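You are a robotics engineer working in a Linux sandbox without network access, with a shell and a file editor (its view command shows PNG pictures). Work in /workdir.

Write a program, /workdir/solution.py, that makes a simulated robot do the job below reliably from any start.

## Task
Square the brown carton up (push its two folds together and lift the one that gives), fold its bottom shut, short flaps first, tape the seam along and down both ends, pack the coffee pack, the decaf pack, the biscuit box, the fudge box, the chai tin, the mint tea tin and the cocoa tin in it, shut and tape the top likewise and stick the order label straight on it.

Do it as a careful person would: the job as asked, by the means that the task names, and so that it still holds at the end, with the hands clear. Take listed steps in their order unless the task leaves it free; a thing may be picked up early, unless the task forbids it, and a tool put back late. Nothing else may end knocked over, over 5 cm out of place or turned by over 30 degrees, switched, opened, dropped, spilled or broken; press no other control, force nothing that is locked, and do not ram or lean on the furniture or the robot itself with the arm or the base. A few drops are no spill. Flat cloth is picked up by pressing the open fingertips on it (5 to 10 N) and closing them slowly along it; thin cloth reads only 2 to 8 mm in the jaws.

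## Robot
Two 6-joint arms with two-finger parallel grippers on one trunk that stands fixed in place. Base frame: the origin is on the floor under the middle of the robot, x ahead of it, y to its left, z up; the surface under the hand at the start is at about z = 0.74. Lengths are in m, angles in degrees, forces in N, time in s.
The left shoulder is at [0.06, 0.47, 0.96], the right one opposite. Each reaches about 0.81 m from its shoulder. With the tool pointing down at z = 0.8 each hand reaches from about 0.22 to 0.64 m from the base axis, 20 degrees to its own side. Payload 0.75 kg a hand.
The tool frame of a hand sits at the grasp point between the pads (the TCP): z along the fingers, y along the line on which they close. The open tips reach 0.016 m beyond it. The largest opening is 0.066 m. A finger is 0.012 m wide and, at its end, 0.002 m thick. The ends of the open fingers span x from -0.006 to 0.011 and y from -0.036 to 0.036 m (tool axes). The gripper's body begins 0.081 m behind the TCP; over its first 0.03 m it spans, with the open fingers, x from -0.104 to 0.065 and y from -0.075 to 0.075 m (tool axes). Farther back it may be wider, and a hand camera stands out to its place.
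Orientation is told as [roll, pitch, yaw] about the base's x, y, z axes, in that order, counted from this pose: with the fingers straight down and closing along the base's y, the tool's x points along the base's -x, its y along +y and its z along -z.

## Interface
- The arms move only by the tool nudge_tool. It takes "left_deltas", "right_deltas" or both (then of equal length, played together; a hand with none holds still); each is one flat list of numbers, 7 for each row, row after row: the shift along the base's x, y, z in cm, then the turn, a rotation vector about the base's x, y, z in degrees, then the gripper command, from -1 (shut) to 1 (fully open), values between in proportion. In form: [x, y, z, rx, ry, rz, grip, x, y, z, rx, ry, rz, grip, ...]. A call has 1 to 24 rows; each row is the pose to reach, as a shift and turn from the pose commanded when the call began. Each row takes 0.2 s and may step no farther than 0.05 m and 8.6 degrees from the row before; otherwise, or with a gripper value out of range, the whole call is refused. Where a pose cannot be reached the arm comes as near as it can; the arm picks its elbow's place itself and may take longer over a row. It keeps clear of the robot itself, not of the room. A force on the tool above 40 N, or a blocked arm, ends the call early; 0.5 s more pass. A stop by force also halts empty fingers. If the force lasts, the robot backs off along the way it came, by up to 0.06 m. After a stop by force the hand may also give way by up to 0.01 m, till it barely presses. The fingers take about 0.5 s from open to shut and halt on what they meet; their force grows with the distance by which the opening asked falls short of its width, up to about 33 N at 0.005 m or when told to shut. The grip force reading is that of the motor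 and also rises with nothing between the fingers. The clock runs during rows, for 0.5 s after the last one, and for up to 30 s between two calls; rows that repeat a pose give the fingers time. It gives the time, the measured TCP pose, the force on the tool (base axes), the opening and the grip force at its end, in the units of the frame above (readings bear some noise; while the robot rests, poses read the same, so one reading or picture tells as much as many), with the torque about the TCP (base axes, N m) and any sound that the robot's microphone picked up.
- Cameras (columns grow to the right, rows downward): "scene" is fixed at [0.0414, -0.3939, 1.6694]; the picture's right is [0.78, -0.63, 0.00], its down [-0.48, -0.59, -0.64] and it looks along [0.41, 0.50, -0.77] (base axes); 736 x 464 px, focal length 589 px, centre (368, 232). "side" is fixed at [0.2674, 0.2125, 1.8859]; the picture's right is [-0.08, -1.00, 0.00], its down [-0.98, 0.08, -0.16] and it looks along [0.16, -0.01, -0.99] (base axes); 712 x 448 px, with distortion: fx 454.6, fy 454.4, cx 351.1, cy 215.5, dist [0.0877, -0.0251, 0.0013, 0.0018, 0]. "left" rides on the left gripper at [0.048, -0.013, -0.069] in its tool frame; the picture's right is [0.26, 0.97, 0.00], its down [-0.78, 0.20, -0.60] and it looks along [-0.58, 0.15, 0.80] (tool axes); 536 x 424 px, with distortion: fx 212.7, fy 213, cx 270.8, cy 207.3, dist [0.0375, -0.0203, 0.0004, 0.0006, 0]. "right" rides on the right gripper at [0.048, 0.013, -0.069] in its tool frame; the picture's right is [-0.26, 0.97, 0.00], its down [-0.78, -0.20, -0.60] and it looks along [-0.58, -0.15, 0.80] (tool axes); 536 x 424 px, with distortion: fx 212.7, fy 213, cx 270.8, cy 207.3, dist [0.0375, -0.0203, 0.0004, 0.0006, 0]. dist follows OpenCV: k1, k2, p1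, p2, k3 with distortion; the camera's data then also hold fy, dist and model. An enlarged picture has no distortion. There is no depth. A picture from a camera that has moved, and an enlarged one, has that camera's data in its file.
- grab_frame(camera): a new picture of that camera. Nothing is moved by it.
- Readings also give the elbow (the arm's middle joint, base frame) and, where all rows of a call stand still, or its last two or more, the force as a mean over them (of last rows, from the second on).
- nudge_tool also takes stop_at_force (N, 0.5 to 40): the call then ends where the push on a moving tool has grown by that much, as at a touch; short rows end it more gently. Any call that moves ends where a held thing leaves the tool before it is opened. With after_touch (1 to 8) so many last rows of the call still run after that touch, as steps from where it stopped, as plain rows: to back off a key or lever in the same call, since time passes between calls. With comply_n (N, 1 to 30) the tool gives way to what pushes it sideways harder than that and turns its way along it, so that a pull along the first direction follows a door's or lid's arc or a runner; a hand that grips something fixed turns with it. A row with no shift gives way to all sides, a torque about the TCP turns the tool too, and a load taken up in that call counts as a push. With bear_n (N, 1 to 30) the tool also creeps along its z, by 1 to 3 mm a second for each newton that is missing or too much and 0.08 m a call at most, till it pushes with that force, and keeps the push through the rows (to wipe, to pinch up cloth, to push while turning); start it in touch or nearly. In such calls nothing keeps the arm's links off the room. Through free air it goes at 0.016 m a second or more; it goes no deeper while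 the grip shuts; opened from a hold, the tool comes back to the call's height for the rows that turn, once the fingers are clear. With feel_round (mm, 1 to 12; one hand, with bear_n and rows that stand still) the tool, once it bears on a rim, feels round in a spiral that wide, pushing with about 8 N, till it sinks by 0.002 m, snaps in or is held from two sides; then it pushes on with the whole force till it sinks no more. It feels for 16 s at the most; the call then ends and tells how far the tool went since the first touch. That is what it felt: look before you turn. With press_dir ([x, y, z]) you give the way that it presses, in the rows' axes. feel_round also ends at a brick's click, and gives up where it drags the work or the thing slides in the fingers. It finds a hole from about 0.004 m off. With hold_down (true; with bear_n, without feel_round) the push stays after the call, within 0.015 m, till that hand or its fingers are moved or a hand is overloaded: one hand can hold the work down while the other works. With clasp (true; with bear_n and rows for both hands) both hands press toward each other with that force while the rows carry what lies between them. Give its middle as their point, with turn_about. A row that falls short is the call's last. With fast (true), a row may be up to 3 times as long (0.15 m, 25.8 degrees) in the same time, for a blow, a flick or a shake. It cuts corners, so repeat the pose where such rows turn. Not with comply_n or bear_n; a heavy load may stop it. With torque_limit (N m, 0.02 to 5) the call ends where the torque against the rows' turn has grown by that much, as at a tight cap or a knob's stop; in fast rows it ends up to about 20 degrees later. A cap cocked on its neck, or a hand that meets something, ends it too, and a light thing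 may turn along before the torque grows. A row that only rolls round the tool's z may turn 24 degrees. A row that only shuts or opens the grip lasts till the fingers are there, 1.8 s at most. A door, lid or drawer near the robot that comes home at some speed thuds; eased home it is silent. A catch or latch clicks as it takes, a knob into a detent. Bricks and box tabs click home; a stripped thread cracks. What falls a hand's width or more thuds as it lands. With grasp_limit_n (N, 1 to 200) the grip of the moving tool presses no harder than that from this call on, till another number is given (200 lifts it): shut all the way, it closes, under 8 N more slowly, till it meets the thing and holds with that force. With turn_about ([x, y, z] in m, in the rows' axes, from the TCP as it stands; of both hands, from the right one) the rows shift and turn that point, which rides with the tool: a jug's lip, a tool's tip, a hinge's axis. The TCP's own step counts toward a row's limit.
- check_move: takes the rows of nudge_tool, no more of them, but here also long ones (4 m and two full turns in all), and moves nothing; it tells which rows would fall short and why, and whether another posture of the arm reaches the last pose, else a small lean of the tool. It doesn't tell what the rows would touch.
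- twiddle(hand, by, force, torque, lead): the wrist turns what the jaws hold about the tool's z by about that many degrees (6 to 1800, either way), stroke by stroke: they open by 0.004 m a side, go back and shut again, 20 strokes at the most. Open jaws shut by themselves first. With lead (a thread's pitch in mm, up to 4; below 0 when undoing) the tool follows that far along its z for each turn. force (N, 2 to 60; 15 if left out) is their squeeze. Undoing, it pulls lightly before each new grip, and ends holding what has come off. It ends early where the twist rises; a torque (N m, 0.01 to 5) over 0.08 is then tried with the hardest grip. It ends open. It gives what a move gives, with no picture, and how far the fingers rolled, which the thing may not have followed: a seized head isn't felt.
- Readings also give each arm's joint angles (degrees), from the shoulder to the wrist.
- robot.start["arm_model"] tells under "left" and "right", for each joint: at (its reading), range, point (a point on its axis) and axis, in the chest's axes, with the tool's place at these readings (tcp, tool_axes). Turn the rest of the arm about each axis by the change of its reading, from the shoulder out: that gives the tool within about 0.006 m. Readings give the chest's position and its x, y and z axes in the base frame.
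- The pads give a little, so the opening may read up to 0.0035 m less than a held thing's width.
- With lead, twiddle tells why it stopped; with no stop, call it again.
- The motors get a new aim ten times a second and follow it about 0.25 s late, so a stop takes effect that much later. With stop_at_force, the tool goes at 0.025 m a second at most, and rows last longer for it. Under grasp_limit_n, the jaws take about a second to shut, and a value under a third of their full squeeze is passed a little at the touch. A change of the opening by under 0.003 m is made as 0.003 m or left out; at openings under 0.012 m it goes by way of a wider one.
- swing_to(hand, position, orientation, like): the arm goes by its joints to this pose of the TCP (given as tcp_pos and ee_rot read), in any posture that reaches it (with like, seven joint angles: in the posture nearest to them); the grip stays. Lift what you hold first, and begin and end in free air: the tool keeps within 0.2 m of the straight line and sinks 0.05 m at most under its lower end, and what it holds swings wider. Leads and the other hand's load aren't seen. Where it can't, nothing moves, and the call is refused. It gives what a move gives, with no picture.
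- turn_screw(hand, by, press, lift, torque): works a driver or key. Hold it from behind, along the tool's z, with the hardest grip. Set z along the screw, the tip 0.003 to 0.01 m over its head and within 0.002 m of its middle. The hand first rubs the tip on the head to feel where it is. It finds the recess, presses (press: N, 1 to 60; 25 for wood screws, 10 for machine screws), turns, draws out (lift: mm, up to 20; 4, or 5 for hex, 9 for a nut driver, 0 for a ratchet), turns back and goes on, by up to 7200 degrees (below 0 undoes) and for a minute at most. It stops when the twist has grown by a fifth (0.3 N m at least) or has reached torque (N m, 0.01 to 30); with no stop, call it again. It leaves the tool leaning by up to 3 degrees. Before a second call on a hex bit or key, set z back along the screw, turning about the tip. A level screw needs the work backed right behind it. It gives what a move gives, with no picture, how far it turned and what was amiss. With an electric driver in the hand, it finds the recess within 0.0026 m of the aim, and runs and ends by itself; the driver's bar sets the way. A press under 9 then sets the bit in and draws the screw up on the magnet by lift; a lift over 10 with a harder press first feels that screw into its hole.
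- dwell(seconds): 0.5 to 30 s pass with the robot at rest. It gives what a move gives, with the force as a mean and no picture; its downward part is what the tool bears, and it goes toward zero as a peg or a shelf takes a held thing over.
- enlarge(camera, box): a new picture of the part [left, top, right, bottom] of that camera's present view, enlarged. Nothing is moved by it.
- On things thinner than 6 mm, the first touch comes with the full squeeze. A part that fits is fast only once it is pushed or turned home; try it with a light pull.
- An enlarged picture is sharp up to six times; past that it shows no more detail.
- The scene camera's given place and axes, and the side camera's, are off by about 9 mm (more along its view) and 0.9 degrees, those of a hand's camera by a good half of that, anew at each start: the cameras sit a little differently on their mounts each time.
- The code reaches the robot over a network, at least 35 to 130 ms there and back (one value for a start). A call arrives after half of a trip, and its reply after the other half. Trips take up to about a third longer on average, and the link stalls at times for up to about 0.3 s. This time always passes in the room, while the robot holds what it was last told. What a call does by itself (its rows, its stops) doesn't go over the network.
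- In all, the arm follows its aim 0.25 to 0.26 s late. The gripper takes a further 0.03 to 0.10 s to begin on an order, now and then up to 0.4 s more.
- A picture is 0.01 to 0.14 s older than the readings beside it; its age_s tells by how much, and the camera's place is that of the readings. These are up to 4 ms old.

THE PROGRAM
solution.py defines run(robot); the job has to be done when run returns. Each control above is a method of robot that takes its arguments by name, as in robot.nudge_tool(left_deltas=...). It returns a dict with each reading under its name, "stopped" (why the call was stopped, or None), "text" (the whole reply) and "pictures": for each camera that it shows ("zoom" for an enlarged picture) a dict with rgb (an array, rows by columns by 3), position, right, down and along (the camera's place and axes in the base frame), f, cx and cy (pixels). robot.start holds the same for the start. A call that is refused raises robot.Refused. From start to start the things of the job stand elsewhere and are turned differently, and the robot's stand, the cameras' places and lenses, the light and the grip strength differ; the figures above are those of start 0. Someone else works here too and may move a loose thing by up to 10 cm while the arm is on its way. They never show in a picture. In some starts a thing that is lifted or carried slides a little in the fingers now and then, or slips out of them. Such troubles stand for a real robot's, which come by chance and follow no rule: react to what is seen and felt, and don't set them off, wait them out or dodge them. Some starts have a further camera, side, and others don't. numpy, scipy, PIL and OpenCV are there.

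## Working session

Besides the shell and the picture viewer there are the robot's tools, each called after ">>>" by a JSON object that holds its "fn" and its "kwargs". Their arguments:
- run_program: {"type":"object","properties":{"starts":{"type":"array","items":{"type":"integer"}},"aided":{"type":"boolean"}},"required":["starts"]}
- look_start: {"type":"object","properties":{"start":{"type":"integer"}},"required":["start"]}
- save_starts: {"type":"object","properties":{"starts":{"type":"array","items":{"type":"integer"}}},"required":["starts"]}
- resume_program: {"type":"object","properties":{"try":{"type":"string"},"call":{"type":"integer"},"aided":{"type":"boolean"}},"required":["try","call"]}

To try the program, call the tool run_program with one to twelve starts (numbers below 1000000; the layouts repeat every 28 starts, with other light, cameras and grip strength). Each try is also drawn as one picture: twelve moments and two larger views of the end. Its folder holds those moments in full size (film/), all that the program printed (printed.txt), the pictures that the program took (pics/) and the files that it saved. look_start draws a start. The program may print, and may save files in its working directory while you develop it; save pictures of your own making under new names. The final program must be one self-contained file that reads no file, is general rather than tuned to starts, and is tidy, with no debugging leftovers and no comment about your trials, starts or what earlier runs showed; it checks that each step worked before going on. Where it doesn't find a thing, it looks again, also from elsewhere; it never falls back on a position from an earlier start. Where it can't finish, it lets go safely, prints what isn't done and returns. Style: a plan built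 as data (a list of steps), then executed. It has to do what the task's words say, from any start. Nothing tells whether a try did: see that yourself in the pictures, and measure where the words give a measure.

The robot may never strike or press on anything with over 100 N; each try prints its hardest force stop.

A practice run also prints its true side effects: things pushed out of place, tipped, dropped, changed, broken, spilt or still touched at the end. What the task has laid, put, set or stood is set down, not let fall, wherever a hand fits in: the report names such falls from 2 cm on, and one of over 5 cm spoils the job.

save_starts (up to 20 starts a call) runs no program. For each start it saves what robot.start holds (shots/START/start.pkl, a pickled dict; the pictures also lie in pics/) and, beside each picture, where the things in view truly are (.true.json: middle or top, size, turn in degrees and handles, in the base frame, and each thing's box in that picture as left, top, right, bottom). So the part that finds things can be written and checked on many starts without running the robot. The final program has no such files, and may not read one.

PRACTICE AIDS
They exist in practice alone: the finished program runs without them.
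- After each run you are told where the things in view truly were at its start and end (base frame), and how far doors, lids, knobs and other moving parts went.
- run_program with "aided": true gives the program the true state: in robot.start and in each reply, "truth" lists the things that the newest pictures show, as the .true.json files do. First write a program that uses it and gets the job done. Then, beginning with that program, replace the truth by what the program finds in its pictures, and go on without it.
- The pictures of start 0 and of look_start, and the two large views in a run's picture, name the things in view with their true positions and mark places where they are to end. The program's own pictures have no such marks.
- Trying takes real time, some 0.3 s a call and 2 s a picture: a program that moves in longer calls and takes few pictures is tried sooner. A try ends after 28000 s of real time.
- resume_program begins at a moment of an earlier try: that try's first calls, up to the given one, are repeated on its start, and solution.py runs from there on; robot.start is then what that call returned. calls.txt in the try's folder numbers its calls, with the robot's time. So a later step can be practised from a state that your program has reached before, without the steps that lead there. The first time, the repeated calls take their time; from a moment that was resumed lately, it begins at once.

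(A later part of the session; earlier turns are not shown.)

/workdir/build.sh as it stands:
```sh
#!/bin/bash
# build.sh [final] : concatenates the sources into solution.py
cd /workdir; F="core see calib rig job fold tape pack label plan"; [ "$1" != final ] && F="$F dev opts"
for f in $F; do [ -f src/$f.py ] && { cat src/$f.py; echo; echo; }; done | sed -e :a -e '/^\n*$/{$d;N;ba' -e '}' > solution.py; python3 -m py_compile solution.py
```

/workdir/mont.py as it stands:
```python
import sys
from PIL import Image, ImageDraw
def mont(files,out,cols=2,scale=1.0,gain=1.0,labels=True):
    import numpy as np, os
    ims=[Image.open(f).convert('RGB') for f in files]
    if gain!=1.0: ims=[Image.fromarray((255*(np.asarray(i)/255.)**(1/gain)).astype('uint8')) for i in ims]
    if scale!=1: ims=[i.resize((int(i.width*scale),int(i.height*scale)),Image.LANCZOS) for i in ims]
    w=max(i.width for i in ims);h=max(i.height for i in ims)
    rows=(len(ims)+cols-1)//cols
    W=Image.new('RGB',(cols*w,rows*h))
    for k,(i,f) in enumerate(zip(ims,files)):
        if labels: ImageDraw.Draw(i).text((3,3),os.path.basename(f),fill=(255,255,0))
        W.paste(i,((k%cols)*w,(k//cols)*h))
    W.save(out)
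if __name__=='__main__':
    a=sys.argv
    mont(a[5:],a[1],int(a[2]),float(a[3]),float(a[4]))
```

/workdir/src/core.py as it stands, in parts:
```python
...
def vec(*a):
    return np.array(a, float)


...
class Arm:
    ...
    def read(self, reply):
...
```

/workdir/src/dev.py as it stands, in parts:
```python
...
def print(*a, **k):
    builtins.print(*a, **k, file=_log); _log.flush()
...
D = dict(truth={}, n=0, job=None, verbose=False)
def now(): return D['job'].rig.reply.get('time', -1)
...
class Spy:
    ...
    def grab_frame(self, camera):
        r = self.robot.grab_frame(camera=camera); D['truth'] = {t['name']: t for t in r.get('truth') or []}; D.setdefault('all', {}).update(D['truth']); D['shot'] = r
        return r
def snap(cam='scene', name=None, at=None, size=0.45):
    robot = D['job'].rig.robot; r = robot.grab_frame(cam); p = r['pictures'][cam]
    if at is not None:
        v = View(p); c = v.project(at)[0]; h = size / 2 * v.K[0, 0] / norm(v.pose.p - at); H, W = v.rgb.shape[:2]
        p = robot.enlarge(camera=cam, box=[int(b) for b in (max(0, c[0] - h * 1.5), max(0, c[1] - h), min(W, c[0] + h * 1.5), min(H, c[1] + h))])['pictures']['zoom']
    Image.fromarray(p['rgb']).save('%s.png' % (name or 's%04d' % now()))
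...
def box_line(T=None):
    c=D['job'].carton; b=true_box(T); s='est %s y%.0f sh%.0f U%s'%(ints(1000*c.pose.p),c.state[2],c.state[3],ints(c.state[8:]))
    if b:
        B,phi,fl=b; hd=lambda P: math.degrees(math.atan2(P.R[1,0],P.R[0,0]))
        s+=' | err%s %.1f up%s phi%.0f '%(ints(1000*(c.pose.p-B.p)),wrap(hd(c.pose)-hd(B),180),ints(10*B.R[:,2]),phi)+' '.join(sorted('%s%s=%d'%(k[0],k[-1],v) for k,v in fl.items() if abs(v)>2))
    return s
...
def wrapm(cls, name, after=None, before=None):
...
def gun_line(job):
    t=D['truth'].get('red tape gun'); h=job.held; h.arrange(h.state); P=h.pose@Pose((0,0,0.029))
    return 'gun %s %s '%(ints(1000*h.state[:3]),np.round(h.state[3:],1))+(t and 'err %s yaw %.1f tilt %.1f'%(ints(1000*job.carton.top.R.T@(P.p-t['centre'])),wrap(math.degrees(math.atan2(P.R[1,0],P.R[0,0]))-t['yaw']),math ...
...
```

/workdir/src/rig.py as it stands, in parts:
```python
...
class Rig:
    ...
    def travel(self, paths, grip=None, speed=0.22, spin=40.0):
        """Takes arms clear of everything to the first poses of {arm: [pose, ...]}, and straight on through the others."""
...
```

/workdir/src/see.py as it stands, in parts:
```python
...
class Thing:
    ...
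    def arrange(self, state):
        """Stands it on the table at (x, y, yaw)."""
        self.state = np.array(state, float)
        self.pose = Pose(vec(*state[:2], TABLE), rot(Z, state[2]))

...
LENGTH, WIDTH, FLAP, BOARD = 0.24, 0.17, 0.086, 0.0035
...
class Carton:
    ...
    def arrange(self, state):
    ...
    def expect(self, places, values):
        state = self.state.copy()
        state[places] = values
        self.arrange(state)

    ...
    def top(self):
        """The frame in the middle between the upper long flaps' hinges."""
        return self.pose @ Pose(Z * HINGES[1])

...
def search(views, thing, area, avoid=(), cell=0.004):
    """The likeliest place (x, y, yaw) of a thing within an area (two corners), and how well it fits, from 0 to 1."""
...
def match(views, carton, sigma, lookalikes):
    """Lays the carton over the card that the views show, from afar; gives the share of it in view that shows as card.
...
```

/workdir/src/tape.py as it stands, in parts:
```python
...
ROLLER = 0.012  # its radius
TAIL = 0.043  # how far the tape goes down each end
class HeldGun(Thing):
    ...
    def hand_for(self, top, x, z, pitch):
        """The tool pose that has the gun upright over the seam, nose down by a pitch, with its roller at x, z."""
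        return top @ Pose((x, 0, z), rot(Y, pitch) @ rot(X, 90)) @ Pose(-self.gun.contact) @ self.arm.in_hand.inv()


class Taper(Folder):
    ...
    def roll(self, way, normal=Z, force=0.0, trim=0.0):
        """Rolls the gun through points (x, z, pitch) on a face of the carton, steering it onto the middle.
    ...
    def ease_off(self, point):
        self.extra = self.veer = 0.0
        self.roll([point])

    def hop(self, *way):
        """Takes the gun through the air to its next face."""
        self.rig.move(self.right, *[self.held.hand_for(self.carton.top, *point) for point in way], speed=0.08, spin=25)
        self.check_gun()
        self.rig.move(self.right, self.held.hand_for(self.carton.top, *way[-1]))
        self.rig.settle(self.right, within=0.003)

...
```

```bash
cd /workdir; cat > lg.sh <<'EOF'
#!/bin/bash
# lg.sh RUNDIR from to : log lines of one run between two times
cd /workdir; python3 - runs/$1 ${2:-0} ${3:-99999} <<'PY'
import sys,re
R=sys.argv[1]; a,b=map(float,sys.argv[2:4]); t=0
calls=[(int(l.split()[0]),float(l.split()[1])) for l in open(R+'/calls.txt') if l[0].isdigit()]
for l in open(R+'/log.txt'):
    l=l.rstrip(); m=re.search(r't=([\d.]+)',l)
    if m: t=float(m[1])
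    if l.startswith('STEP') and m: l+=' call %d'%min(calls,key=lambda c:abs(c[1]-t))[0]
    if a<=t<=b: print(l[:230])
PY
EOF
chmod +x lg.sh; ./lg.sh 152_start10 0 9999 | head -90; ls runs/152_start10 | head -60
```

```text
STEP 0.0 survey  t=0.0 call 1
   pick_out True q0.84 orde(-4,-8,88)
   pick_out True q0.81 coff(-3,1,0)
    tape(-6,-5,0) orde(-4,-8,88) coff(-3,1,0) deca(-2,0,0) bisc(-4,-2,0) fudg(-3,-1,-1) chai(-2,1,0) mint(-3,-1,-6) coco(-2,0,-1) est (445,29,747) y-0 sh2 U(0,0,0,0) | err(-5,-1,0) -0.3 up(10,0,0) phi2
STEP 1.0 make_room  t=29.5 call 22
STEP 2.0 square  t=29.5 call 22
   FAILED t=69.8 | l p(466,256,838) e(2,2,-3) r0.7 F(0,0,-3) o7.2 | r p(447,-157,853) e(3,1,0) r0.3 F(0,1,-4) o66.0
    est (445,29,747) y-0 sh2 U(0,0,0,0) | err(1,44,-1) -5.1 up(10,1,0) phi2
square the carton up: the fold doesn't give
   watch t=78 m0.98 q0.87 n2 est (439,-17,746) y5 sh-1 U(0,0,0,0) | err(-4,-2,-1) 0.0 up(10,1,0) phi2
   recovered t=78
STEP 2.1 check false t=77.6 call 48
STEP 2.0 square  t=77.6 call 48
   FAILED t=97.4 | l p(426,209,838) e(4,1,-3) r0.7 F(0,0,-4) o7.2 | r p(457,-203,853) e(2,0,0) r0.3 F(0,1,-5) o66.0
    est (439,-17,746) y5 sh-1 U(0,0,0,0) | err(-7,31,-2) -4.6 up(10,2,0) phi2
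square the carton up: the fold doesn't give
   watch t=106 m0.98 q0.91 n2 est (440,-50,747) y9 sh2 U(0,0,0,0) | err(-5,-2,-1) -0.5 up(10,2,0) phi2
   recovered t=106
STEP 2.1 check false t=105.7 call 71
STEP 2.0 square  t=105.7 call 71
   watch t=145 m0.99 q0.66 n2 est (432,4,829) y9 sh94 U(0,0,0,0) | err(-6,-1,0) -0.6 up(10,2,0) phi93
STEP 3.0 stand_up  t=145.4 call 95
   watch t=168 m0.99 q0.81 n2 est (391,-52,877) y92 sh90 U(-6,0,6,-3) | err(-2,-6,1) 1.8 up(0,0,-10) phi89
STEP 4.0 shift 90 t=168.2 call 107
STEP 4.1 fold_short 150 t=168.2 call 107
   watch t=190 m0.94 q0.92 n2 est (392,-49,877) y90 sh92 U(91,0,92,-3) | err(-4,-4,1) -0.1 up(0,0,-10) phi89 lB=95 rB=92
STEP 5.0 shift -18 t=190.2 call 119
   watch t=208 m0.99 q0.85 n2 est (396,-52,877) y-19 sh91 U(91,-4,92,2) | err(-3,-4,1) -1.2 up(0,0,-10) phi88 lB=94 rB=92
STEP 5.1 fold_long  t=208.2 call 131
   watch t=226 m1.00 q0.75 n1 est (403,-44,877) y-16 sh93 U(86,89,90,88) | err(3,2,1) 2.9 up(0,0,-10) phi89 bB=91 fB=90 lB=94 rB=98
STEP 5.2 take_gun  t=226.3 call 142
   pick_out True q0.90 tape(-6,-6,0)
   confirm True q0.90 tape(-6,-6,0)
   confirm True q0.90 tape(-6,-6,0)
   confirm True q0.92 tape(-5,-7,0)
   confirm True q0.88 tape(-6,-8,0)
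   check t=240 q0.77 gun (-2,0,0) [0.4 1.5 0.4] err (-4,-10,2) yaw 0.2 tilt -0.7
STEP 5.3 tape  t=239.6 call 155
   check t=248 q0.77 gun (1,-1,3) [0.2 1.5 0.3] err (0,-12,5) yaw 3.3 tilt 1.2
   check t=253 q0.77 gun (2,-1,2) [0.8 1.9 1.8] err (0,-12,5) yaw 2.7 tilt 0.8
   check t=260 q0.80 gun (3,-1,2) [0.9 1.6 1.7] err (0,-12,6) yaw 2.7 tilt 0.4
   FAILED t=265.8 | l p(341,-16,945) e(-2,4,3) r0.8 F(1,-1,16) o65.6 | r p(544,-85,1100) e(-1,-3,11) r0.9 F(-11,-6,-9) o21.6
    est (403,-44,877) y-16 sh93 U(86,89,90,88) | err(4,0,1) 2.3 up(0,0,-10) phi89 bB=90 fB=90 rB=96
shut and tape the bottom: the tape doesn't take on the far end
   check t=281 q0.79 gun (3,0,-1) [0.6 2.5 0.9] err (-4,-9,1) yaw -0.2 tilt -1.4
   set down t=285.8 | r p(406,-357,770) e(-1,0,-1) r0.6 F(-2,-1,2) o51.6
   confirm True q0.84 tape(-6,-6,-1)
   watch t=293 m0.98 q0.71 n2 est (396,-45,877) y-24 sh93 U(81,68,89,60) | err(4,-11,1) -5.2 up(0,0,-10) phi89 bB=54 fB=54 lB=94 rB=92
   recovered t=293
   watch t=294 m0.98 q0.69 n2 est (397,-45,877) y-24 sh93 U(80,69,89,60) | err(4,-11,1) -5.3 up(0,0,-10) phi89 bB=54 fB=54 lB=94 rB=92
STEP 5.5 check false t=294.5 call 199
STEP 5.0 shift -18 t=294.5 call 199
STEP 5.1 fold_long  t=294.5 call 199
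   confirm False m0.94 (-5,10,6) est (397,-45,877) y-24 sh93 U(80,69,89,60) | err(4,-11,1) -5.3 up(0,0,-10) phi89 bB=54 fB=54 lB=94 rB=92
   watch t=300 m0.97 q0.72 n2 est (396,-45,877) y-23 sh93 U(79,66,87,59) | err(3,-11,1) -4.8 up(0,0,-10) phi89 bB=54 fB=54 lB=94 rB=92
   confirm False m0.94 (-5,10,6) est (396,-45,877) y-23 sh93 U(79,66,87,59) | err(3,-11,1) -4.8 up(0,0,-10) phi89 bB=54 fB=54 lB=94 rB=92
   watch t=308 m0.97 q0.75 n2 est (396,-46,877) y-23 sh93 U(80,65,85,60) | err(4,-12,1) -4.6 up(0,0,-10) phi89 bB=54 fB=54 lB=94 rB=92
   confirm False m0.93 (-5,12,6) est (396,-46,877) y-23 sh93 U(80,65,85,60) | err(4,-12,1) -4.6 up(0,0,-10) phi89 bB=54 fB=54 lB=94 rB=92
   watch t=313 m0.97 q0.78 n2 est (397,-46,877) y-23 sh93 U(80,66,85,60) | err(4,-12,1) -4.9 up(0,0,-10) phi89 bB=54 fB=54 lB=94 rB=92
   confirm False m0.94 (-7,12,4) est (397,-46,877) y-23 sh93 U(80,66,85,60) | err(4,-12,1) -4.9 up(0,0,-10) phi89 bB=54 fB=54 lB=94 rB=92
   watch t=318 m0.98 q0.74 n2 est (396,-46,877) y-23 sh93 U(80,66,85,60) | err(3,-12,1) -4.7 up(0,0,-10) phi89 bB=54 fB=54 lB=94 rB=92
   confirm False m0.94 (-5,10,4) est (396,-46,877) y-23 sh93 U(80,66,85,60) | err(3,-12,1) -4.7 up(0,0,-10) phi89 bB=54 fB=54 lB=94 rB=92
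   watch t=324 m0.97 q0.74 n2 est (396,-45,877) y-23 sh93 U(80,66,85,57) | err(3,-11,1) -4.3 up(0,0,-10) phi89 bB=54 fB=54 lB=94 rB=92
   FAILED t=323.9 | l p(383,215,1071) e(2,0,2) r1.0 F(6,-1,0) o65.6 | r p(371,-265,1124) e(2,-1,5) r0.6 F(2,2,-1) o65.6
    est (396,-45,877) y-23 sh93 U(80,66,85,57) | err(3,-11,1) -4.3 up(0,0,-10) phi89 bB=54 fB=54 lB=94 rB=92
quit: the carton doesn't stay put
calls.txt
film
film.png
log.txt
pics
printed.txt
s0069.png
s0097.png
s0265.png
s0323.png
solution.py
v0052_confirm.pkl
v0069_fail.pkl
v0077_watch.pkl
v0081_confirm.pkl
v0097_fail.pkl
v0105_watch.pkl
v0109_confirm.pkl
v0145_watch.pkl
v0155_confirm.pkl
v0168_watch.pkl
v0171_confirm.pkl
v0190_watch.pkl
v0194_confirm.pkl
v0208_watch.pkl
v0212_confirm.pkl
v0226_watch.pkl
v0232_confirm.pkl
v0232_pick.pkl
v0233_confirm.pkl
v0234_confirm.pkl
v0239_gun.pkl
v0248_gun.pkl
v0253_gun.pkl
v0259_gun.pkl
v0265_fail.pkl
v0281_gun.pkl
v0286_confirm.pkl
v0293_watch.pkl
v0294_watch.pkl
v0298_confirm.pkl
v0300_watch.pkl
v0305_confirm.pkl
v0307_watch.pkl
v0310_confirm.pkl
v0313_watch.pkl
v0315_confirm.pkl
v0318_watch.pkl
v0321_confirm.pkl
v0323_fail.pkl
v0323_watch.pkl
```

```bash
cd /workdir; cat > src/opts.py <<'EOF'
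STOP=(5,4); MOST_FAILS=0; D["verbose"]=1
def _snap_roll(self,r,way,normal=Z,*a):
    if normal is X and D.get('nsn',0)<2:
        D['nsn']=D.get('nsn',0)+1; snap('scene',None,self.carton.top@vec(0.13,0,0),0.25); self.rig.robot.grab_frame('scene'); print('    ',gun_line(self),box_line())
        try: snap('side','side%d'%now(),self.carton.top@vec(0.13,0,0),0.25)
        except Exception as e: print(e)
wrapm(Taper,'roll',_snap_roll)
EOF
./build.sh; sed -n 150,162p runs/152_start10/calls.txt | cut -c1-150
```

```text
150 234.7 s nudge_tool
151 234.8 s grab_frame
152 235.8 s nudge_tool
153 236.7 s nudge_tool
154 238.2 s nudge_tool
155 239.6 s nudge_tool
156 239.7 s grab_frame
157 243.6 s nudge_tool
158 247.0 s nudge_tool
159 248.2 s nudge_tool
160 248.2 s grab_frame
161 249.2 s nudge_tool
162 250.4 s nudge_tool
```

>>> {"fn": "resume_program", "kwargs": {"try": "152_start10", "call": 155, "aided": true}}

```text
start 10: the program ran to its end; ended at 266 s after 34 calls; force stops 0; side effects: tp carton back bottom is still touched; tp carton front bottom is still touched; tp gun is still touched; picture: runs/154_start10/film.png
truly, at the start (base frame, m): brown carton middle [0.45, 0.115, 0.742], turned -90.0 degrees; coffee pack middle [0.318, 0.311, 0.757], turned 126.0 degrees; brown carton inside top [0.405, 0.115, 0.828], turned -90.0 degrees; decaf pack middle [0.425, 0.33, 0.757], turned -92.0 degrees; biscuit box middle [0.677, 0.221, 0.755], turned -89.0 degrees; fudge box middle [0.663, 0.393, 0.754], turned -169.0 degrees; chai tin middle [0.341, 0.417, 0.758], turned -91.0 degrees; mint tea tin middle [0.512, 0.537, 0.758], turned -115.0 degrees; cocoa tin middle [0.43, 0.463, 0.758], turned -116.0 degrees; order label middle [0.695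, -0.27, 0.815], turned -90.0 degrees; brown carton back bottom flap middle [0.356, -0.055, 0.752], turned to 0.0 degrees (shut 90.0, open 0.0); brown carton front bottom flap middle [0.356, 0.115, 0.742], turned to 0.0 degrees (shut 90.0, open 0.0); brown carton left bottom flap middle [0.36, 0.15, 0.749], turned to 0.0 degrees (shut 90.0, open 0.0); brown carton back wall middle [0.45, -0.055, 0.752], turned to 178.0 degrees (shut 90.0, open 0.0); brown carton left wall middle [0.45, 0.15, 0.749], turned to 2.0 degrees (shut 90.0, open 0.0); brown carton back top flap middle [0.544, -0.055, 0.752], turned to 0.0 degrees (shut 90.0, open 0.0)
truly, at the end (base frame, m): brown carton middle [0.427, 0.038, 0.876], turned 162.0 degrees; coffee pack middle [0.318, 0.311, 0.757], turned 126.0 degrees; brown carton inside top [0.4, -0.045, 0.921], turned 162.0 degrees; decaf pack middle [0.424, 0.33, 0.757], turned -92.0 degrees; biscuit box middle [0.677, 0.221, 0.755], turned -89.0 degrees; fudge box middle [0.663, 0.393, 0.754], turned -169.0 degrees; chai tin middle [0.341, 0.417, 0.758], turned -91.0 degrees; mint tea tin middle [0.512, 0.537, 0.758], turned -115.0 degrees; cocoa tin middle [0.43, 0.463, 0.758], turned -116.0 degrees; order label middle [0.695, -0.27, 0.815], turned -90.0 degrees; brown carton right bottom flap middle [0.323, -0.02, 0.919], turned to 95.4 degrees (shut 90.0, open 0.0); brown carton front bottom flap middle [0.413, -0.003, 0.927], turned to 90.4 degrees (shut 90.0, open 0.0); brown carton back bottom flap middle [0.383, -0.085, 0.927], turned to 90.5 degrees (shut 90.0, open 0.0); red tape gun middle [0.575, -0.08, 1.034], turned -21.0 degrees; brown carton right wall middle [0.282, -0.006, 0.876], turned to 88.7 degrees (shut 90.0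, open 0.0); brown carton back wall middle [0.369, -0.126, 0.876], turned to 91.3 degrees (shut 90.0, open 0.0)
truly, parts that move: brown carton back bottom flap turns from 90 (shut) to 0 (open) degrees: 0 at the start, -2.8 to 90.6 on the way, 90.5 at the end; brown carton front bottom flap turns from 90 (shut) to 0 (open) degrees: 0 at the start, 0 to 90.4 on the way, 90.4 at the end; brown carton left bottom flap turns from 90 (shut) to 0 (open) degrees: 0 at the start, 0 to 156.2 on the way, 94.1 at the end; brown carton back wall turns from 90 (shut) to 0 (open) degrees: 178 at the start, 45 to 178 on the way, 91.3 at the end; brown carton left wall turns from 90 (shut) to 0 (open) degrees: 2 at the start, 2 to 135 on the way, 88.7 at the end; brown carton back top flap turns from 90 (shut) to 0 (open) degrees: 0 at the start, -0.3 to 2.5 on the way, -0.3 at the end; brown carton front top flap turns from 90 (shut) to 0 (open) degrees: 0 at the start, 0 to 2 on the way, 1.7 at the end; brown carton left top flap turns from 90 (shut) to 0 (open) degrees: 0 at the start, 0 to 0 on the way, 0 at the end
```

```bash
cd /workdir; ./lg.sh 154_start10; ls runs/154_start10/*.png; python3 mont.py v/m.png 2 0.8 1.0 runs/154_start10/s0*.png runs/154_start10/side*.png
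```

```text
resume (np.float64(0.0), (5, 3))
STEP 5.3 tape  t=239.6 call 155
     t=243.2 roller (390,-372,13) tilt 40.3 skew -20.5 pitch 8 F(-3,-2,2) load 0.0 o21.6 left (-1,3,3)
     t=246.6 roller (165,8,-7) tilt -0.8 skew 2.0 pitch 73 F(-3,-1,-6) load 0.0 o21.6 left (-1,3,3)
     t=247.8 roller (159,1,-39) tilt -0.6 skew 0.1 pitch 78 F(1,2,-1) load 0.0 o21.6 left (-1,3,3)
   check t=248 q0.77 gun (1,0,2) [0.2 1.5 0.3] err (0,-12,5) yaw 2.7 tilt 0.5
     t=248.8 roller (156,-1,-39) tilt -0.0 skew -0.3 pitch 78 F(-4,-2,-7) load 0.0 o21.6 left (-1,3,3)
     t=250.0 roller (127,2,-49) tilt 0.8 skew 1.9 pitch 79 F(10,1,10) load 9.0 o22.0 left (-2,3,3)
     t=250.8 roller (126,2,-49) tilt 0.8 skew 1.9 pitch 79 F(11,4,3) load 9.0 o22.0 left (-2,3,3)
     gun (1,0,2) [0.2 1.5 0.3] err (-2,-12,6) yaw 1.9 tilt 0.2 est (403,-44,877) y-16 sh93 U(86,89,90,88) | err(4,1,1) 2.7 up(0,0,-10) phi89 bB=90 fB=90 lB=94 rB=97
     t=252.7 roller (154,0,-39) tilt -0.3 skew -0.2 pitch 78 F(-4,-4,-3) load 0.0 o21.6 left (-2,4,3)
     t=253.4 roller (156,-1,-39) tilt -0.0 skew -0.1 pitch 78 F(-4,-5,-3) load 0.0 o21.6 left (-2,4,3)
   check t=253 q0.81 gun (2,0,2) [0.7 1.4 1.7] err (0,-12,5) yaw 1.8 tilt 1.1
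     t=254.5 roller (154,3,-39) tilt -0.2 skew 0.2 pitch 78 F(-4,-3,-1) load 0.0 o21.6 left (-2,4,3)
     t=255.3 roller (155,0,-38) tilt 0.1 skew 0.1 pitch 78 F(-4,-4,-3) load 0.0 o21.6 left (-2,4,3)
     t=256.7 roller (126,1,-49) tilt 1.3 skew 2.3 pitch 79 F(11,-1,13) load 10.5 o22.4 left (-2,4,3)
     t=257.4 roller (125,1,-49) tilt 1.2 skew 2.2 pitch 79 F(12,2,2) load 10.5 o22.4 left (-2,4,3)
     gun (2,0,2) [0.7 1.4 1.7] err (-3,-11,5) yaw 0.5 tilt -0.2 est (403,-44,877) y-16 sh93 U(86,89,90,88) | err(4,0,1) 2.3 up(0,0,-10) phi89 bB=90 fB=90 rB=96
     t=259.5 roller (156,0,-40) tilt -0.4 skew -0.1 pitch 78 F(-4,-2,-3) load 0.0 o21.6 left (-2,4,3)
     t=260.2 roller (157,-1,-36) tilt -0.0 skew -0.1 pitch 78 F(-4,-1,-9) load 0.0 o21.6 left (-2,4,3)
   check t=260 q0.81 gun (3,-1,2) [1.  1.  1.7] err (0,-12,6) yaw 2.2 tilt 0.7
     t=261.2 roller (155,1,-46) tilt 0.2 skew 0.3 pitch 78 F(4,3,8) load 0.0 o21.6 left (-2,4,3)
     t=262.0 roller (156,-1,-41) tilt 0.3 skew -0.2 pitch 78 F(-1,-2,1) load 0.0 o21.6 left (-2,4,3)
     t=263.4 roller (121,5,-45) tilt 0.8 skew 2.6 pitch 79 F(12,-3,15) load 12.0 o22.8 left (-2,4,3)
     t=264.3 roller (121,4,-45) tilt 0.8 skew 2.9 pitch 78 F(13,1,12) load 12.0 o22.8 left (-3,4,3)
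     t=265.7 roller (154,3,-36) tilt -0.6 skew 0.2 pitch 78 F(-4,-3,-4) load 0.0 o21.6 left (-3,4,3)
   FAILED t=265.7 | l p(340,-16,944) e(-3,4,3) r1.0 F(1,0,15) o65.6 | r p(545,-82,1092) e(0,0,3) r0.7 F(-10,-6,-9) o21.6
    est (403,-44,877) y-16 sh93 U(86,89,90,88) | err(5,0,1) 2.2 up(0,0,-10) phi89 bB=90 fB=90 rB=95
quit: the tape doesn't take on the far end
runs/154_start10/film.png
runs/154_start10/s0250.png
runs/154_start10/s0257.png
runs/154_start10/s0265.png
runs/154_start10/side250.png
runs/154_start10/side257.png
```

View /workdir/v/m.png

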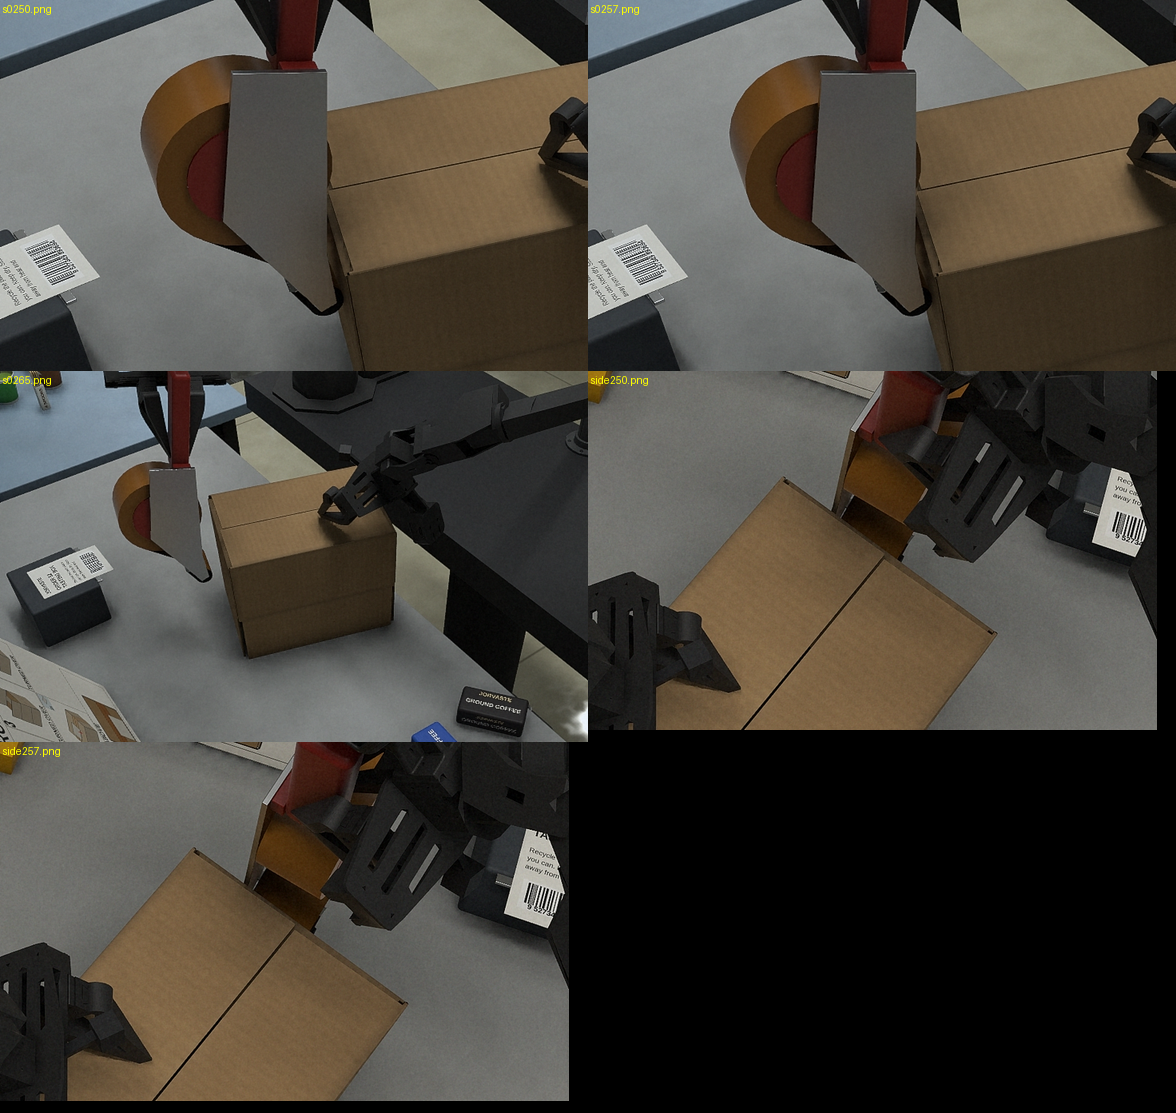

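```bash
cd /workdir; cat uv.py; ./py uv.py 154_start10 'v*gun*' 2>&1 | tail -5; ls v | tail -5
```

```text
from off import *
ims=[]
for pat in sys.argv[2:]:
  for f in sorted(glob.glob('runs/%s*/%s*.pkl'%(sys.argv[1],pat))):
    V,d=load(f); print(f,len(V))
    ims+=[draw(v,carton) for v in V]
sheet(ims,3 if len(ims)>4 else 2,0.9 if len(ims)>4 else 1.1)
runs/154_start10/v0247_gun.pkl 1
runs/154_start10/v0253_gun.pkl 1
runs/154_start10/v0260_gun.pkl 1
a.png
b.png
m.png
scene6.png
side6.png
```

```bash
cd /workdir; cat off.py; ls -t v | head -3
```

```text
import sys,pickle,json,glob,os,types,time
exec(''.join(open(f'/workdir/src/{n}.py').read()+'\n' for n in 'core see calib rig job fold tape pack label plan'.split() if os.path.exists(f'/workdir/src/{n}.py')))
from PIL import Image
np.set_printoptions(precision=4, suppress=True, linewidth=200)
def ints(v): return '(' + ','.join(str(int(round(float(x)))) for x in v) + ')'
start=pickle.load(open('/workdir/shots/0/start.pkl','rb'))
job=Job(types.SimpleNamespace(start=start)); L,R=job.arms; rig=job.rig; carton=job.carton
def load(f):
    d=pickle.load(open(f,'rb')); V=[]
    for s in d['views']:
        v=View.__new__(View); v.rgb=cv2.imdecode(s['jpg'],1); v.pose=Pose(*s['pose']); v.K,v.dist=s['K'],s['dist']; v.size=np.array(v.rgb.shape[1::-1]); v.masks={}
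        v.clear=np.unpackbits(s['clear'])[:v.size.prod()].reshape(v.size[::-1])>0; v.balance(s['grey']); v.arm=L if s['arm']=='left' else R; v.hand=Pose(*s['tool']); V.append(v)
    carton.lying=d['carton'][1]
    if d['carton'][0] is not None: carton.arrange(d['carton'][0])
    for t in job.things:
        if d['things'][t.name] is not None and len(d['things'][t.name])==3: t.arrange(d['things'][t.name])
    return V,d
def draw(v,*things,gain=1.3):
    im=np.clip(v.rgb*float(gain),0,255).astype(np.uint8)
    for t in things:
        for p in t.pieces:
            for _,E in p.parts:
                for a,b,*_ in E:
                    P=p.pose@np.linspace(a,b,6)
                    if ((v.pose.inv()@P)[:,2]>0.01).all(): cv2.polylines(im,[np.int32((v.project(P)-0.5)*16)],False,(0,255,255),1,cv2.LINE_AA,4)
    return im
def sheet(ims,cols=3,scale=1.0):
    ims=list(ims); ims+=[ims[0]*0]*(-len(ims)%cols)
    Image.fromarray(cv2.resize(np.vstack([np.hstack(ims[i:i+cols]) for i in range(0,len(ims),cols)]),None,fx=scale,fy=scale,interpolation=cv2.INTER_AREA)).save('/workdir/v/a.png')
def why(arm,pose):
    (q,_),span=arm.postures(pose); hull=pose@HAND_HULL
    v={'lo%d'%np.argmin(q-JOINT_RANGE[:,0]):(q-JOINT_RANGE[:,0]).min(),'hi%d'%np.argmin(JOINT_RANGE[:,1]-q):(JOINT_RANGE[:,1]-q).min(),'sing':q[4]-8,'span':(UPPER_ARM+FOREARM-0.003-span)/0.003,'beam':np.maximum(hull[:,0]-BEAM_FRONT,hull[:,2]-BEAM_TOP).min()/0.003}
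    k=min(v,key=v.get); return '%s:%d'%(k,v[k])
a.png
m.png
b.png
```

View /workdir/v/a.png

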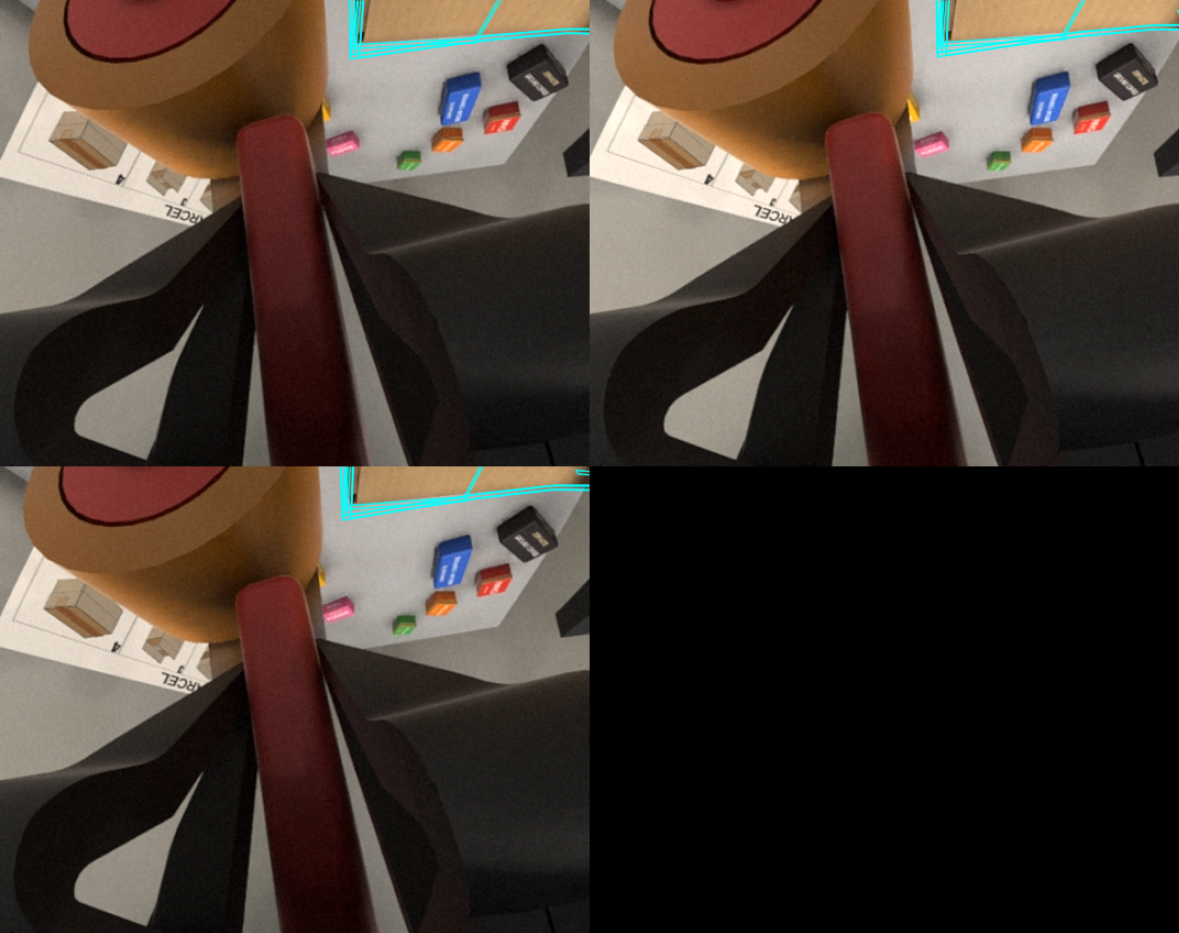

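```bash
cd /workdir; for R in $(ls -d runs/* | sort -t/ -k2 -n | awk -F/ '$2+0>=138'); do python3 - $R <<'PY'
import sys,re
R=sys.argv[1]; L=open(R+'/log.txt').read().split('\n'); last=None
for i,l in enumerate(L):
    if re.match(r'STEP \d+\.\d fold_long',l):
        w=[x for x in L[:i] if 'watch t=' in x][-1:] ; nxt=L[i+1:i+30]
        w1=[x for x in nxt if 'watch t=' in x][:1]
        k=next((j for j,x in enumerate(nxt) if re.match(r'STEP \d+\.\d tape',x)),None)
        if not w or not w1 or k is None: continue
        e=lambda x:re.search(r'est (\S+) y(\S+) sh(\d+).*err(\S+) (\S+)',x).groups()
        ch=[re.search(r'err (\S+) yaw (\S+)',x) for x in nxt[k:k+5] if 'check t' in x]
        snd=[x.split('heard:')[1] for x in nxt[k:k+10] if 'heard' in x]
        print(R[5:],l[5:9],'pre',*e(w[0]),'| post',*e(w1[0]),'| gun',*[c[1]+c[2] for c in ch if c][:3],snd[:2])
PY
done
```

```text
141_start6 5.1  pre (395,-56,877) -19 92 (-11,0,1) -0.5 | post (394,-58,877) -19 92 (-10,-2,1) -0.4 | gun (-10,-5,-1)1.1 (-10,-5,-1)0.0 (-9,-6,-1)0.6 [' snap']
141_start6 16.1 pre (391,-53,793) -22 88 (-11,0,1) -0.7 | post (392,-55,793) -23 87 (-10,-1,0) -1.0 | gun (-9,-5,-1)0.6 (-9,-5,0)0.6 (-10,-6,0)0.2 [' snap']
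141_start7 5.1  pre (398,-54,877) -19 91 (9,5,1) -1.0 | post (399,-54,877) -21 91 (10,2,1) -2.8 | gun (7,6,0)0.2 (6,7,0)-0.0 (6,7,-2)0.6 [' snap']
141_start7 16.1 pre (393,-53,793) -22 87 (9,4,1) -0.6 | post (394,-53,793) -23 86 (10,4,0) -1.2 | gun (7,6,0)1.4 (7,7,0)0.1 (6,7,-2)0.5 [' snap']
141_start8 5.1  pre (390,-50,877) -17 92 (-3,-2,1) -0.2 | post (390,-52,877) -18 92 (-1,-3,1) -0.8 | gun (1,-6,-1)1.3 (2,-6,0)1.6 (3,-4,3)0.1 [' snap']
141_start8 16.1 pre (394,-55,793) -20 87 (-3,-1,1) -1.0 | post (395,-58,793) -21 86 (-2,-4,0) -1.3 | gun (0,-6,0)1.9 (1,-5,0)0.6 (0,-4,4)0.1 [' snap']
141_start8 16.1 pre (394,-55,793) -21 87 (-3,-1,1) -1.1 | post (394,-57,793) -20 86 (-2,-3,0) -1.0 | gun (0,-6,-1)2.6 (1,-6,0)1.2 (0,-4,4)0.2 [' snap']
141_start8 16.1 pre (393,-54,793) -21 87 (-3,-1,1) -1.1 | post (394,-56,793) -21 86 (-2,-3,0) -1.1 | gun (0,-5,-1)2.1 (1,-6,-1)1.3 (0,-3,4)1.0 [' snap']
141_start8 16.1 pre (393,-54,793) -21 87 (-3,-1,1) -1.2 | post (394,-56,793) -20 86 (-3,-2,0) -0.9 | gun (0,-5,-1)2.3 (2,-6,-1)0.6 (1,-4,4)0.6 [' snap, rip', ' snap']
152_start10 5.1  pre (396,-52,877) -19 91 (-3,-4,1) -1.2 | post (403,-44,877) -16 93 (3,2,1) 2.9 | gun (0,-12,5)3.3 (0,-12,5)2.7 (0,-12,6)2.7 []
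152_start12 5.1  pre (392,-50,877) -19 91 (-4,-3,1) -1.0 | post (394,-49,877) -20 91 (-2,-4,1) -1.2 | gun (-1,-5,0)0.3 (-2,-6,1)0.4 (-2,-4,-1)0.6 [' snap']
152_start12 16.1 pre (391,-51,793) -21 87 (-3,-2,1) -0.9 | post (394,-53,793) -21 87 (0,-4,0) -1.0 | gun (-1,-6,0)0.3 (-1,-5,1)0.2 (-2,-5,-1)0.9 [' rip, snap, rip', ' snap']
152_start13 5.1  pre (395,-51,877) -18 92 (-5,1,1) -0.5 | post (394,-52,877) -18 92 (-4,0,1) -0.3 | gun (-4,-3,-2)1.9 (-3,-3,-1)1.0 (-3,-1,0)0.0 [' snap']
152_start13 16.1 pre (395,-55,793) -22 88 (-5,1,1) -0.6 | post (394,-57,793) -22 87 (-5,-1,0) -1.3 | gun (-4,-4,-2)1.0 (-3,-3,-1)1.1 (-4,-2,-1)0.8 [' snap']
152_start9 5.1  pre (402,-54,877) -19 92 (2,4,1) -0.6 | post (401,-53,877) -21 91 (1,5,1) -0.5 | gun (-1,5,-3)0.6 (0,4,-2)0.6 (0,2,-2)0.7 [' snap']
152_start9 16.1 pre (393,-52,793) -22 89 (1,4,1) 0.1 | post (393,-53,793) -22 89 (1,3,0) -0.1 | gun (0,5,-2)0.9 (0,4,-3)1.2 (1,3,-2)0.9 [' snap']
```

```bash
cd /workdir; ./py uv.py 152_start10 v0226_watch v0293_watch v0298_confirm
```

```text
runs/152_start10/v0226_watch.pkl 1
runs/152_start10/v0293_watch.pkl 2
runs/152_start10/v0298_confirm.pkl 2
```

View /workdir/v/a.png

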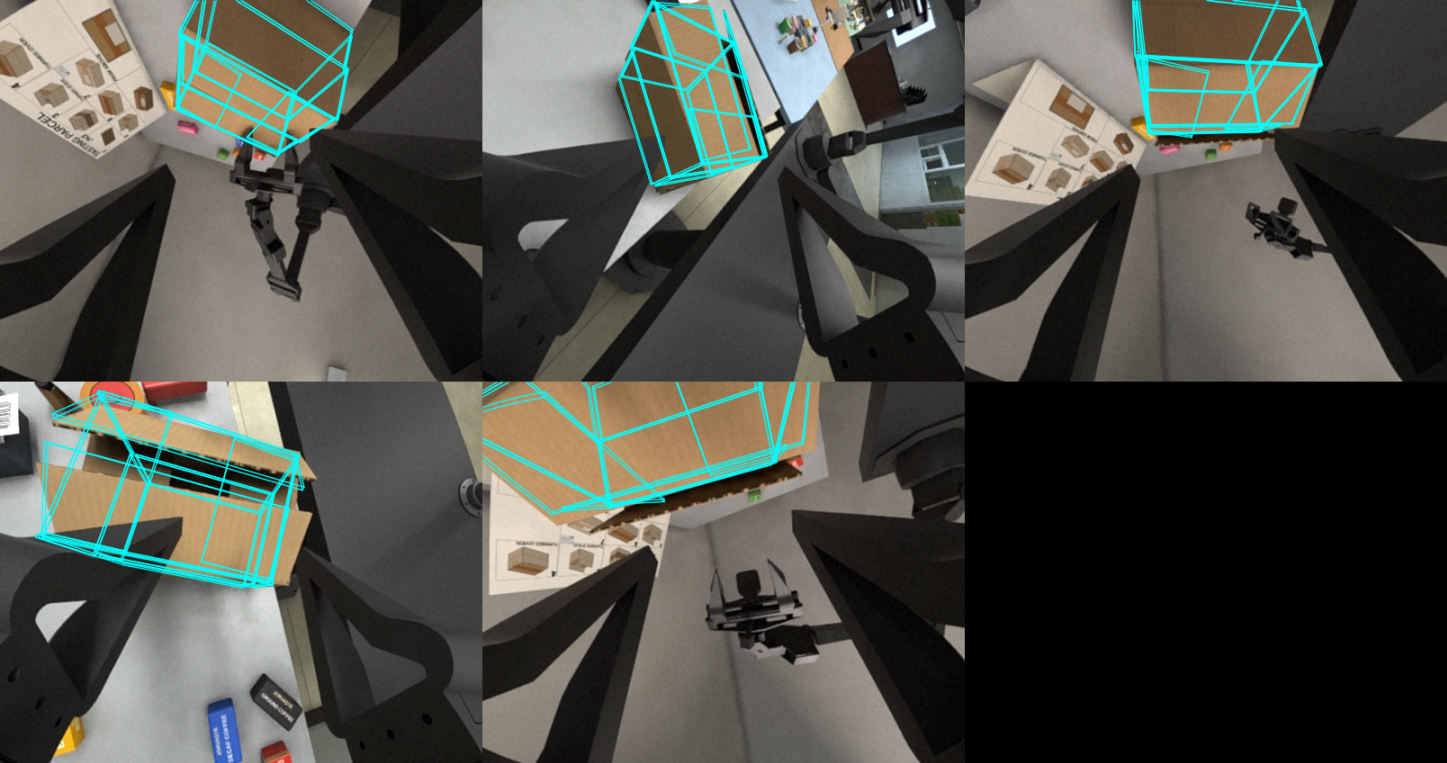

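```bash
cd /workdir; cat > src/opts.py <<'EOF'
STOP=(5,4); MOST_FAILS=0; D["verbose"]=1
def experiment(job):
    rig=job.rig; top=job.carton.top; wall=LENGTH/2+BOARD+ROLLER; D['taping']=1
    rig.travel({job.right: [job.held.hand_for(top, wall + 0.03, 0.0, 72)]}, speed=0.15, spin=30)
    base=job.carton.state.copy()
    for dy,dz in ((-0.02,-0.006),(0,0.014),(-0.02,0.0),(-0.02,0.008)):
        job.carton.arrange(base); job.carton.expect([0,1],base[:2]+dy*top.R[:2,1]); print('try',dy,dz)
        job.hop((wall + 0.02, 0.004 - TAIL+dz, 78)); rig.sounds.clear()
        job.roll([(wall, 0.006 - TAIL+dz, 78)] * 2, X, 9)
        rig.robot.grab_frame('scene'); print('    ',gun_line(job))
        if 'rip' in rig.sounds: break
        job.ease_off((wall + 0.02, 0.004 - TAIL+dz, 78))
EOF
./build.sh
```

```text
(no output)
```

>>> {"fn": "resume_program", "kwargs": {"try": "152_start10", "call": 155, "aided": true}}

```text
start 10: the program ran to its end; ended at 257 s after 15 calls; force stops 1, the hardest at 40 N; side effects: tp carton back bottom is still touched; tp carton front bottom is still touched; tp gun is still touched; picture: runs/155_start10/film.png
truly, at the start (base frame, m): brown carton middle [0.45, 0.115, 0.742], turned -90.0 degrees; coffee pack middle [0.318, 0.311, 0.757], turned 126.0 degrees; brown carton inside top [0.405, 0.115, 0.828], turned -90.0 degrees; decaf pack middle [0.425, 0.33, 0.757], turned -92.0 degrees; biscuit box middle [0.677, 0.221, 0.755], turned -89.0 degrees; fudge box middle [0.663, 0.393, 0.754], turned -169.0 degrees; chai tin middle [0.341, 0.417, 0.758], turned -91.0 degrees; mint tea tin middle [0.512, 0.537, 0.758], turned -115.0 degrees; cocoa tin middle [0.43, 0.463, 0.758], turned -116.0 degrees;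 order label middle [0.695, -0.27, 0.815], turned -90.0 degrees; brown carton back bottom flap middle [0.356, -0.055, 0.752], turned to 0.0 degrees (shut 90.0, open 0.0); brown carton front bottom flap middle [0.356, 0.115, 0.742], turned to 0.0 degrees (shut 90.0, open 0.0); brown carton left bottom flap middle [0.36, 0.15, 0.749], turned to 0.0 degrees (shut 90.0, open 0.0); brown carton back wall middle [0.45, -0.055, 0.752], turned to 178.0 degrees (shut 90.0, open 0.0); brown carton left wall middle [0.45, 0.15, 0.749], turned to 2.0 degrees (shut 90.0, open 0.0); brown carton back top flap middle [0.544, -0.055, 0.752], turned to 0.0 degrees (shut 90.0, open 0.0)
truly, at the end (base frame, m): brown carton middle [0.428, 0.036, 0.876], turned 161.0 degrees; coffee pack middle [0.318, 0.311, 0.757], turned 126.0 degrees; brown carton inside top [0.4, -0.046, 0.921], turned 161.0 degrees; decaf pack middle [0.424, 0.33, 0.757], turned -92.0 degrees; biscuit box middle [0.677, 0.221, 0.755], turned -89.0 degrees; fudge box middle [0.663, 0.393, 0.754], turned -169.0 degrees; chai tin middle [0.341, 0.417, 0.758], turned -91.0 degrees; mint tea tin middle [0.512, 0.537, 0.758], turned -115.0 degrees; cocoa tin middle [0.43, 0.463, 0.758], turned -116.0 degrees; order label middle [0.695, -0.27, 0.815], turned -90.0 degrees; brown carton right bottom flap middle [0.324, -0.021, 0.921], turned to 92.6 degrees (shut 90.0, open 0.0); brown carton front bottom flap middle [0.414, -0.005, 0.927], turned to 90.0 degrees (shut 90.0, open 0.0); brown carton back bottom flap middle [0.383, -0.086, 0.927], turned to 90.0 degrees (shut 90.0, open 0.0); red tape gun middle [0.561, -0.07, 1.001], turned -37.0 degrees; brown carton right wall middle [0.283, -0.007, 0.876], turned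 to 88.7 degrees (shut 90.0, open 0.0); brown carton back wall middle [0.369, -0.127, 0.876], turned to 91.3 degrees (shut 90.0, open 0.0)
truly, parts that move: brown carton back bottom flap turns from 90 (shut) to 0 (open) degrees: 0 at the start, 0 to 90.6 on the way, 90 at the end; brown carton front bottom flap turns from 90 (shut) to 0 (open) degrees: 0 at the start, 0 to 90.4 on the way, 90 at the end; brown carton left bottom flap turns from 90 (shut) to 0 (open) degrees: 0 at the start, 0 to 0 on the way, 0 at the end; brown carton back wall turns from 90 (shut) to 0 (open) degrees: 178 at the start, 91.2 to 178 on the way, 91.3 at the end; brown carton left wall turns from 90 (shut) to 0 (open) degrees: 2 at the start, 2 to 2 on the way, 2 at the end; brown carton back top flap turns from 90 (shut) to 0 (open) degrees: 0 at the start, 0 to 0 on the way, 0 at the end; brown carton right bottom flap turns from 90 (shut) to 0 (open) degrees: 97.6 at the start, 92.6 to 97.6 on the way, 92.6 at the end; brown carton right wall turns from 90 (shut) to 0 (open) degrees: 88.7 at the start, 88.7 to 88.8 on the way, 88.7 at the end
```

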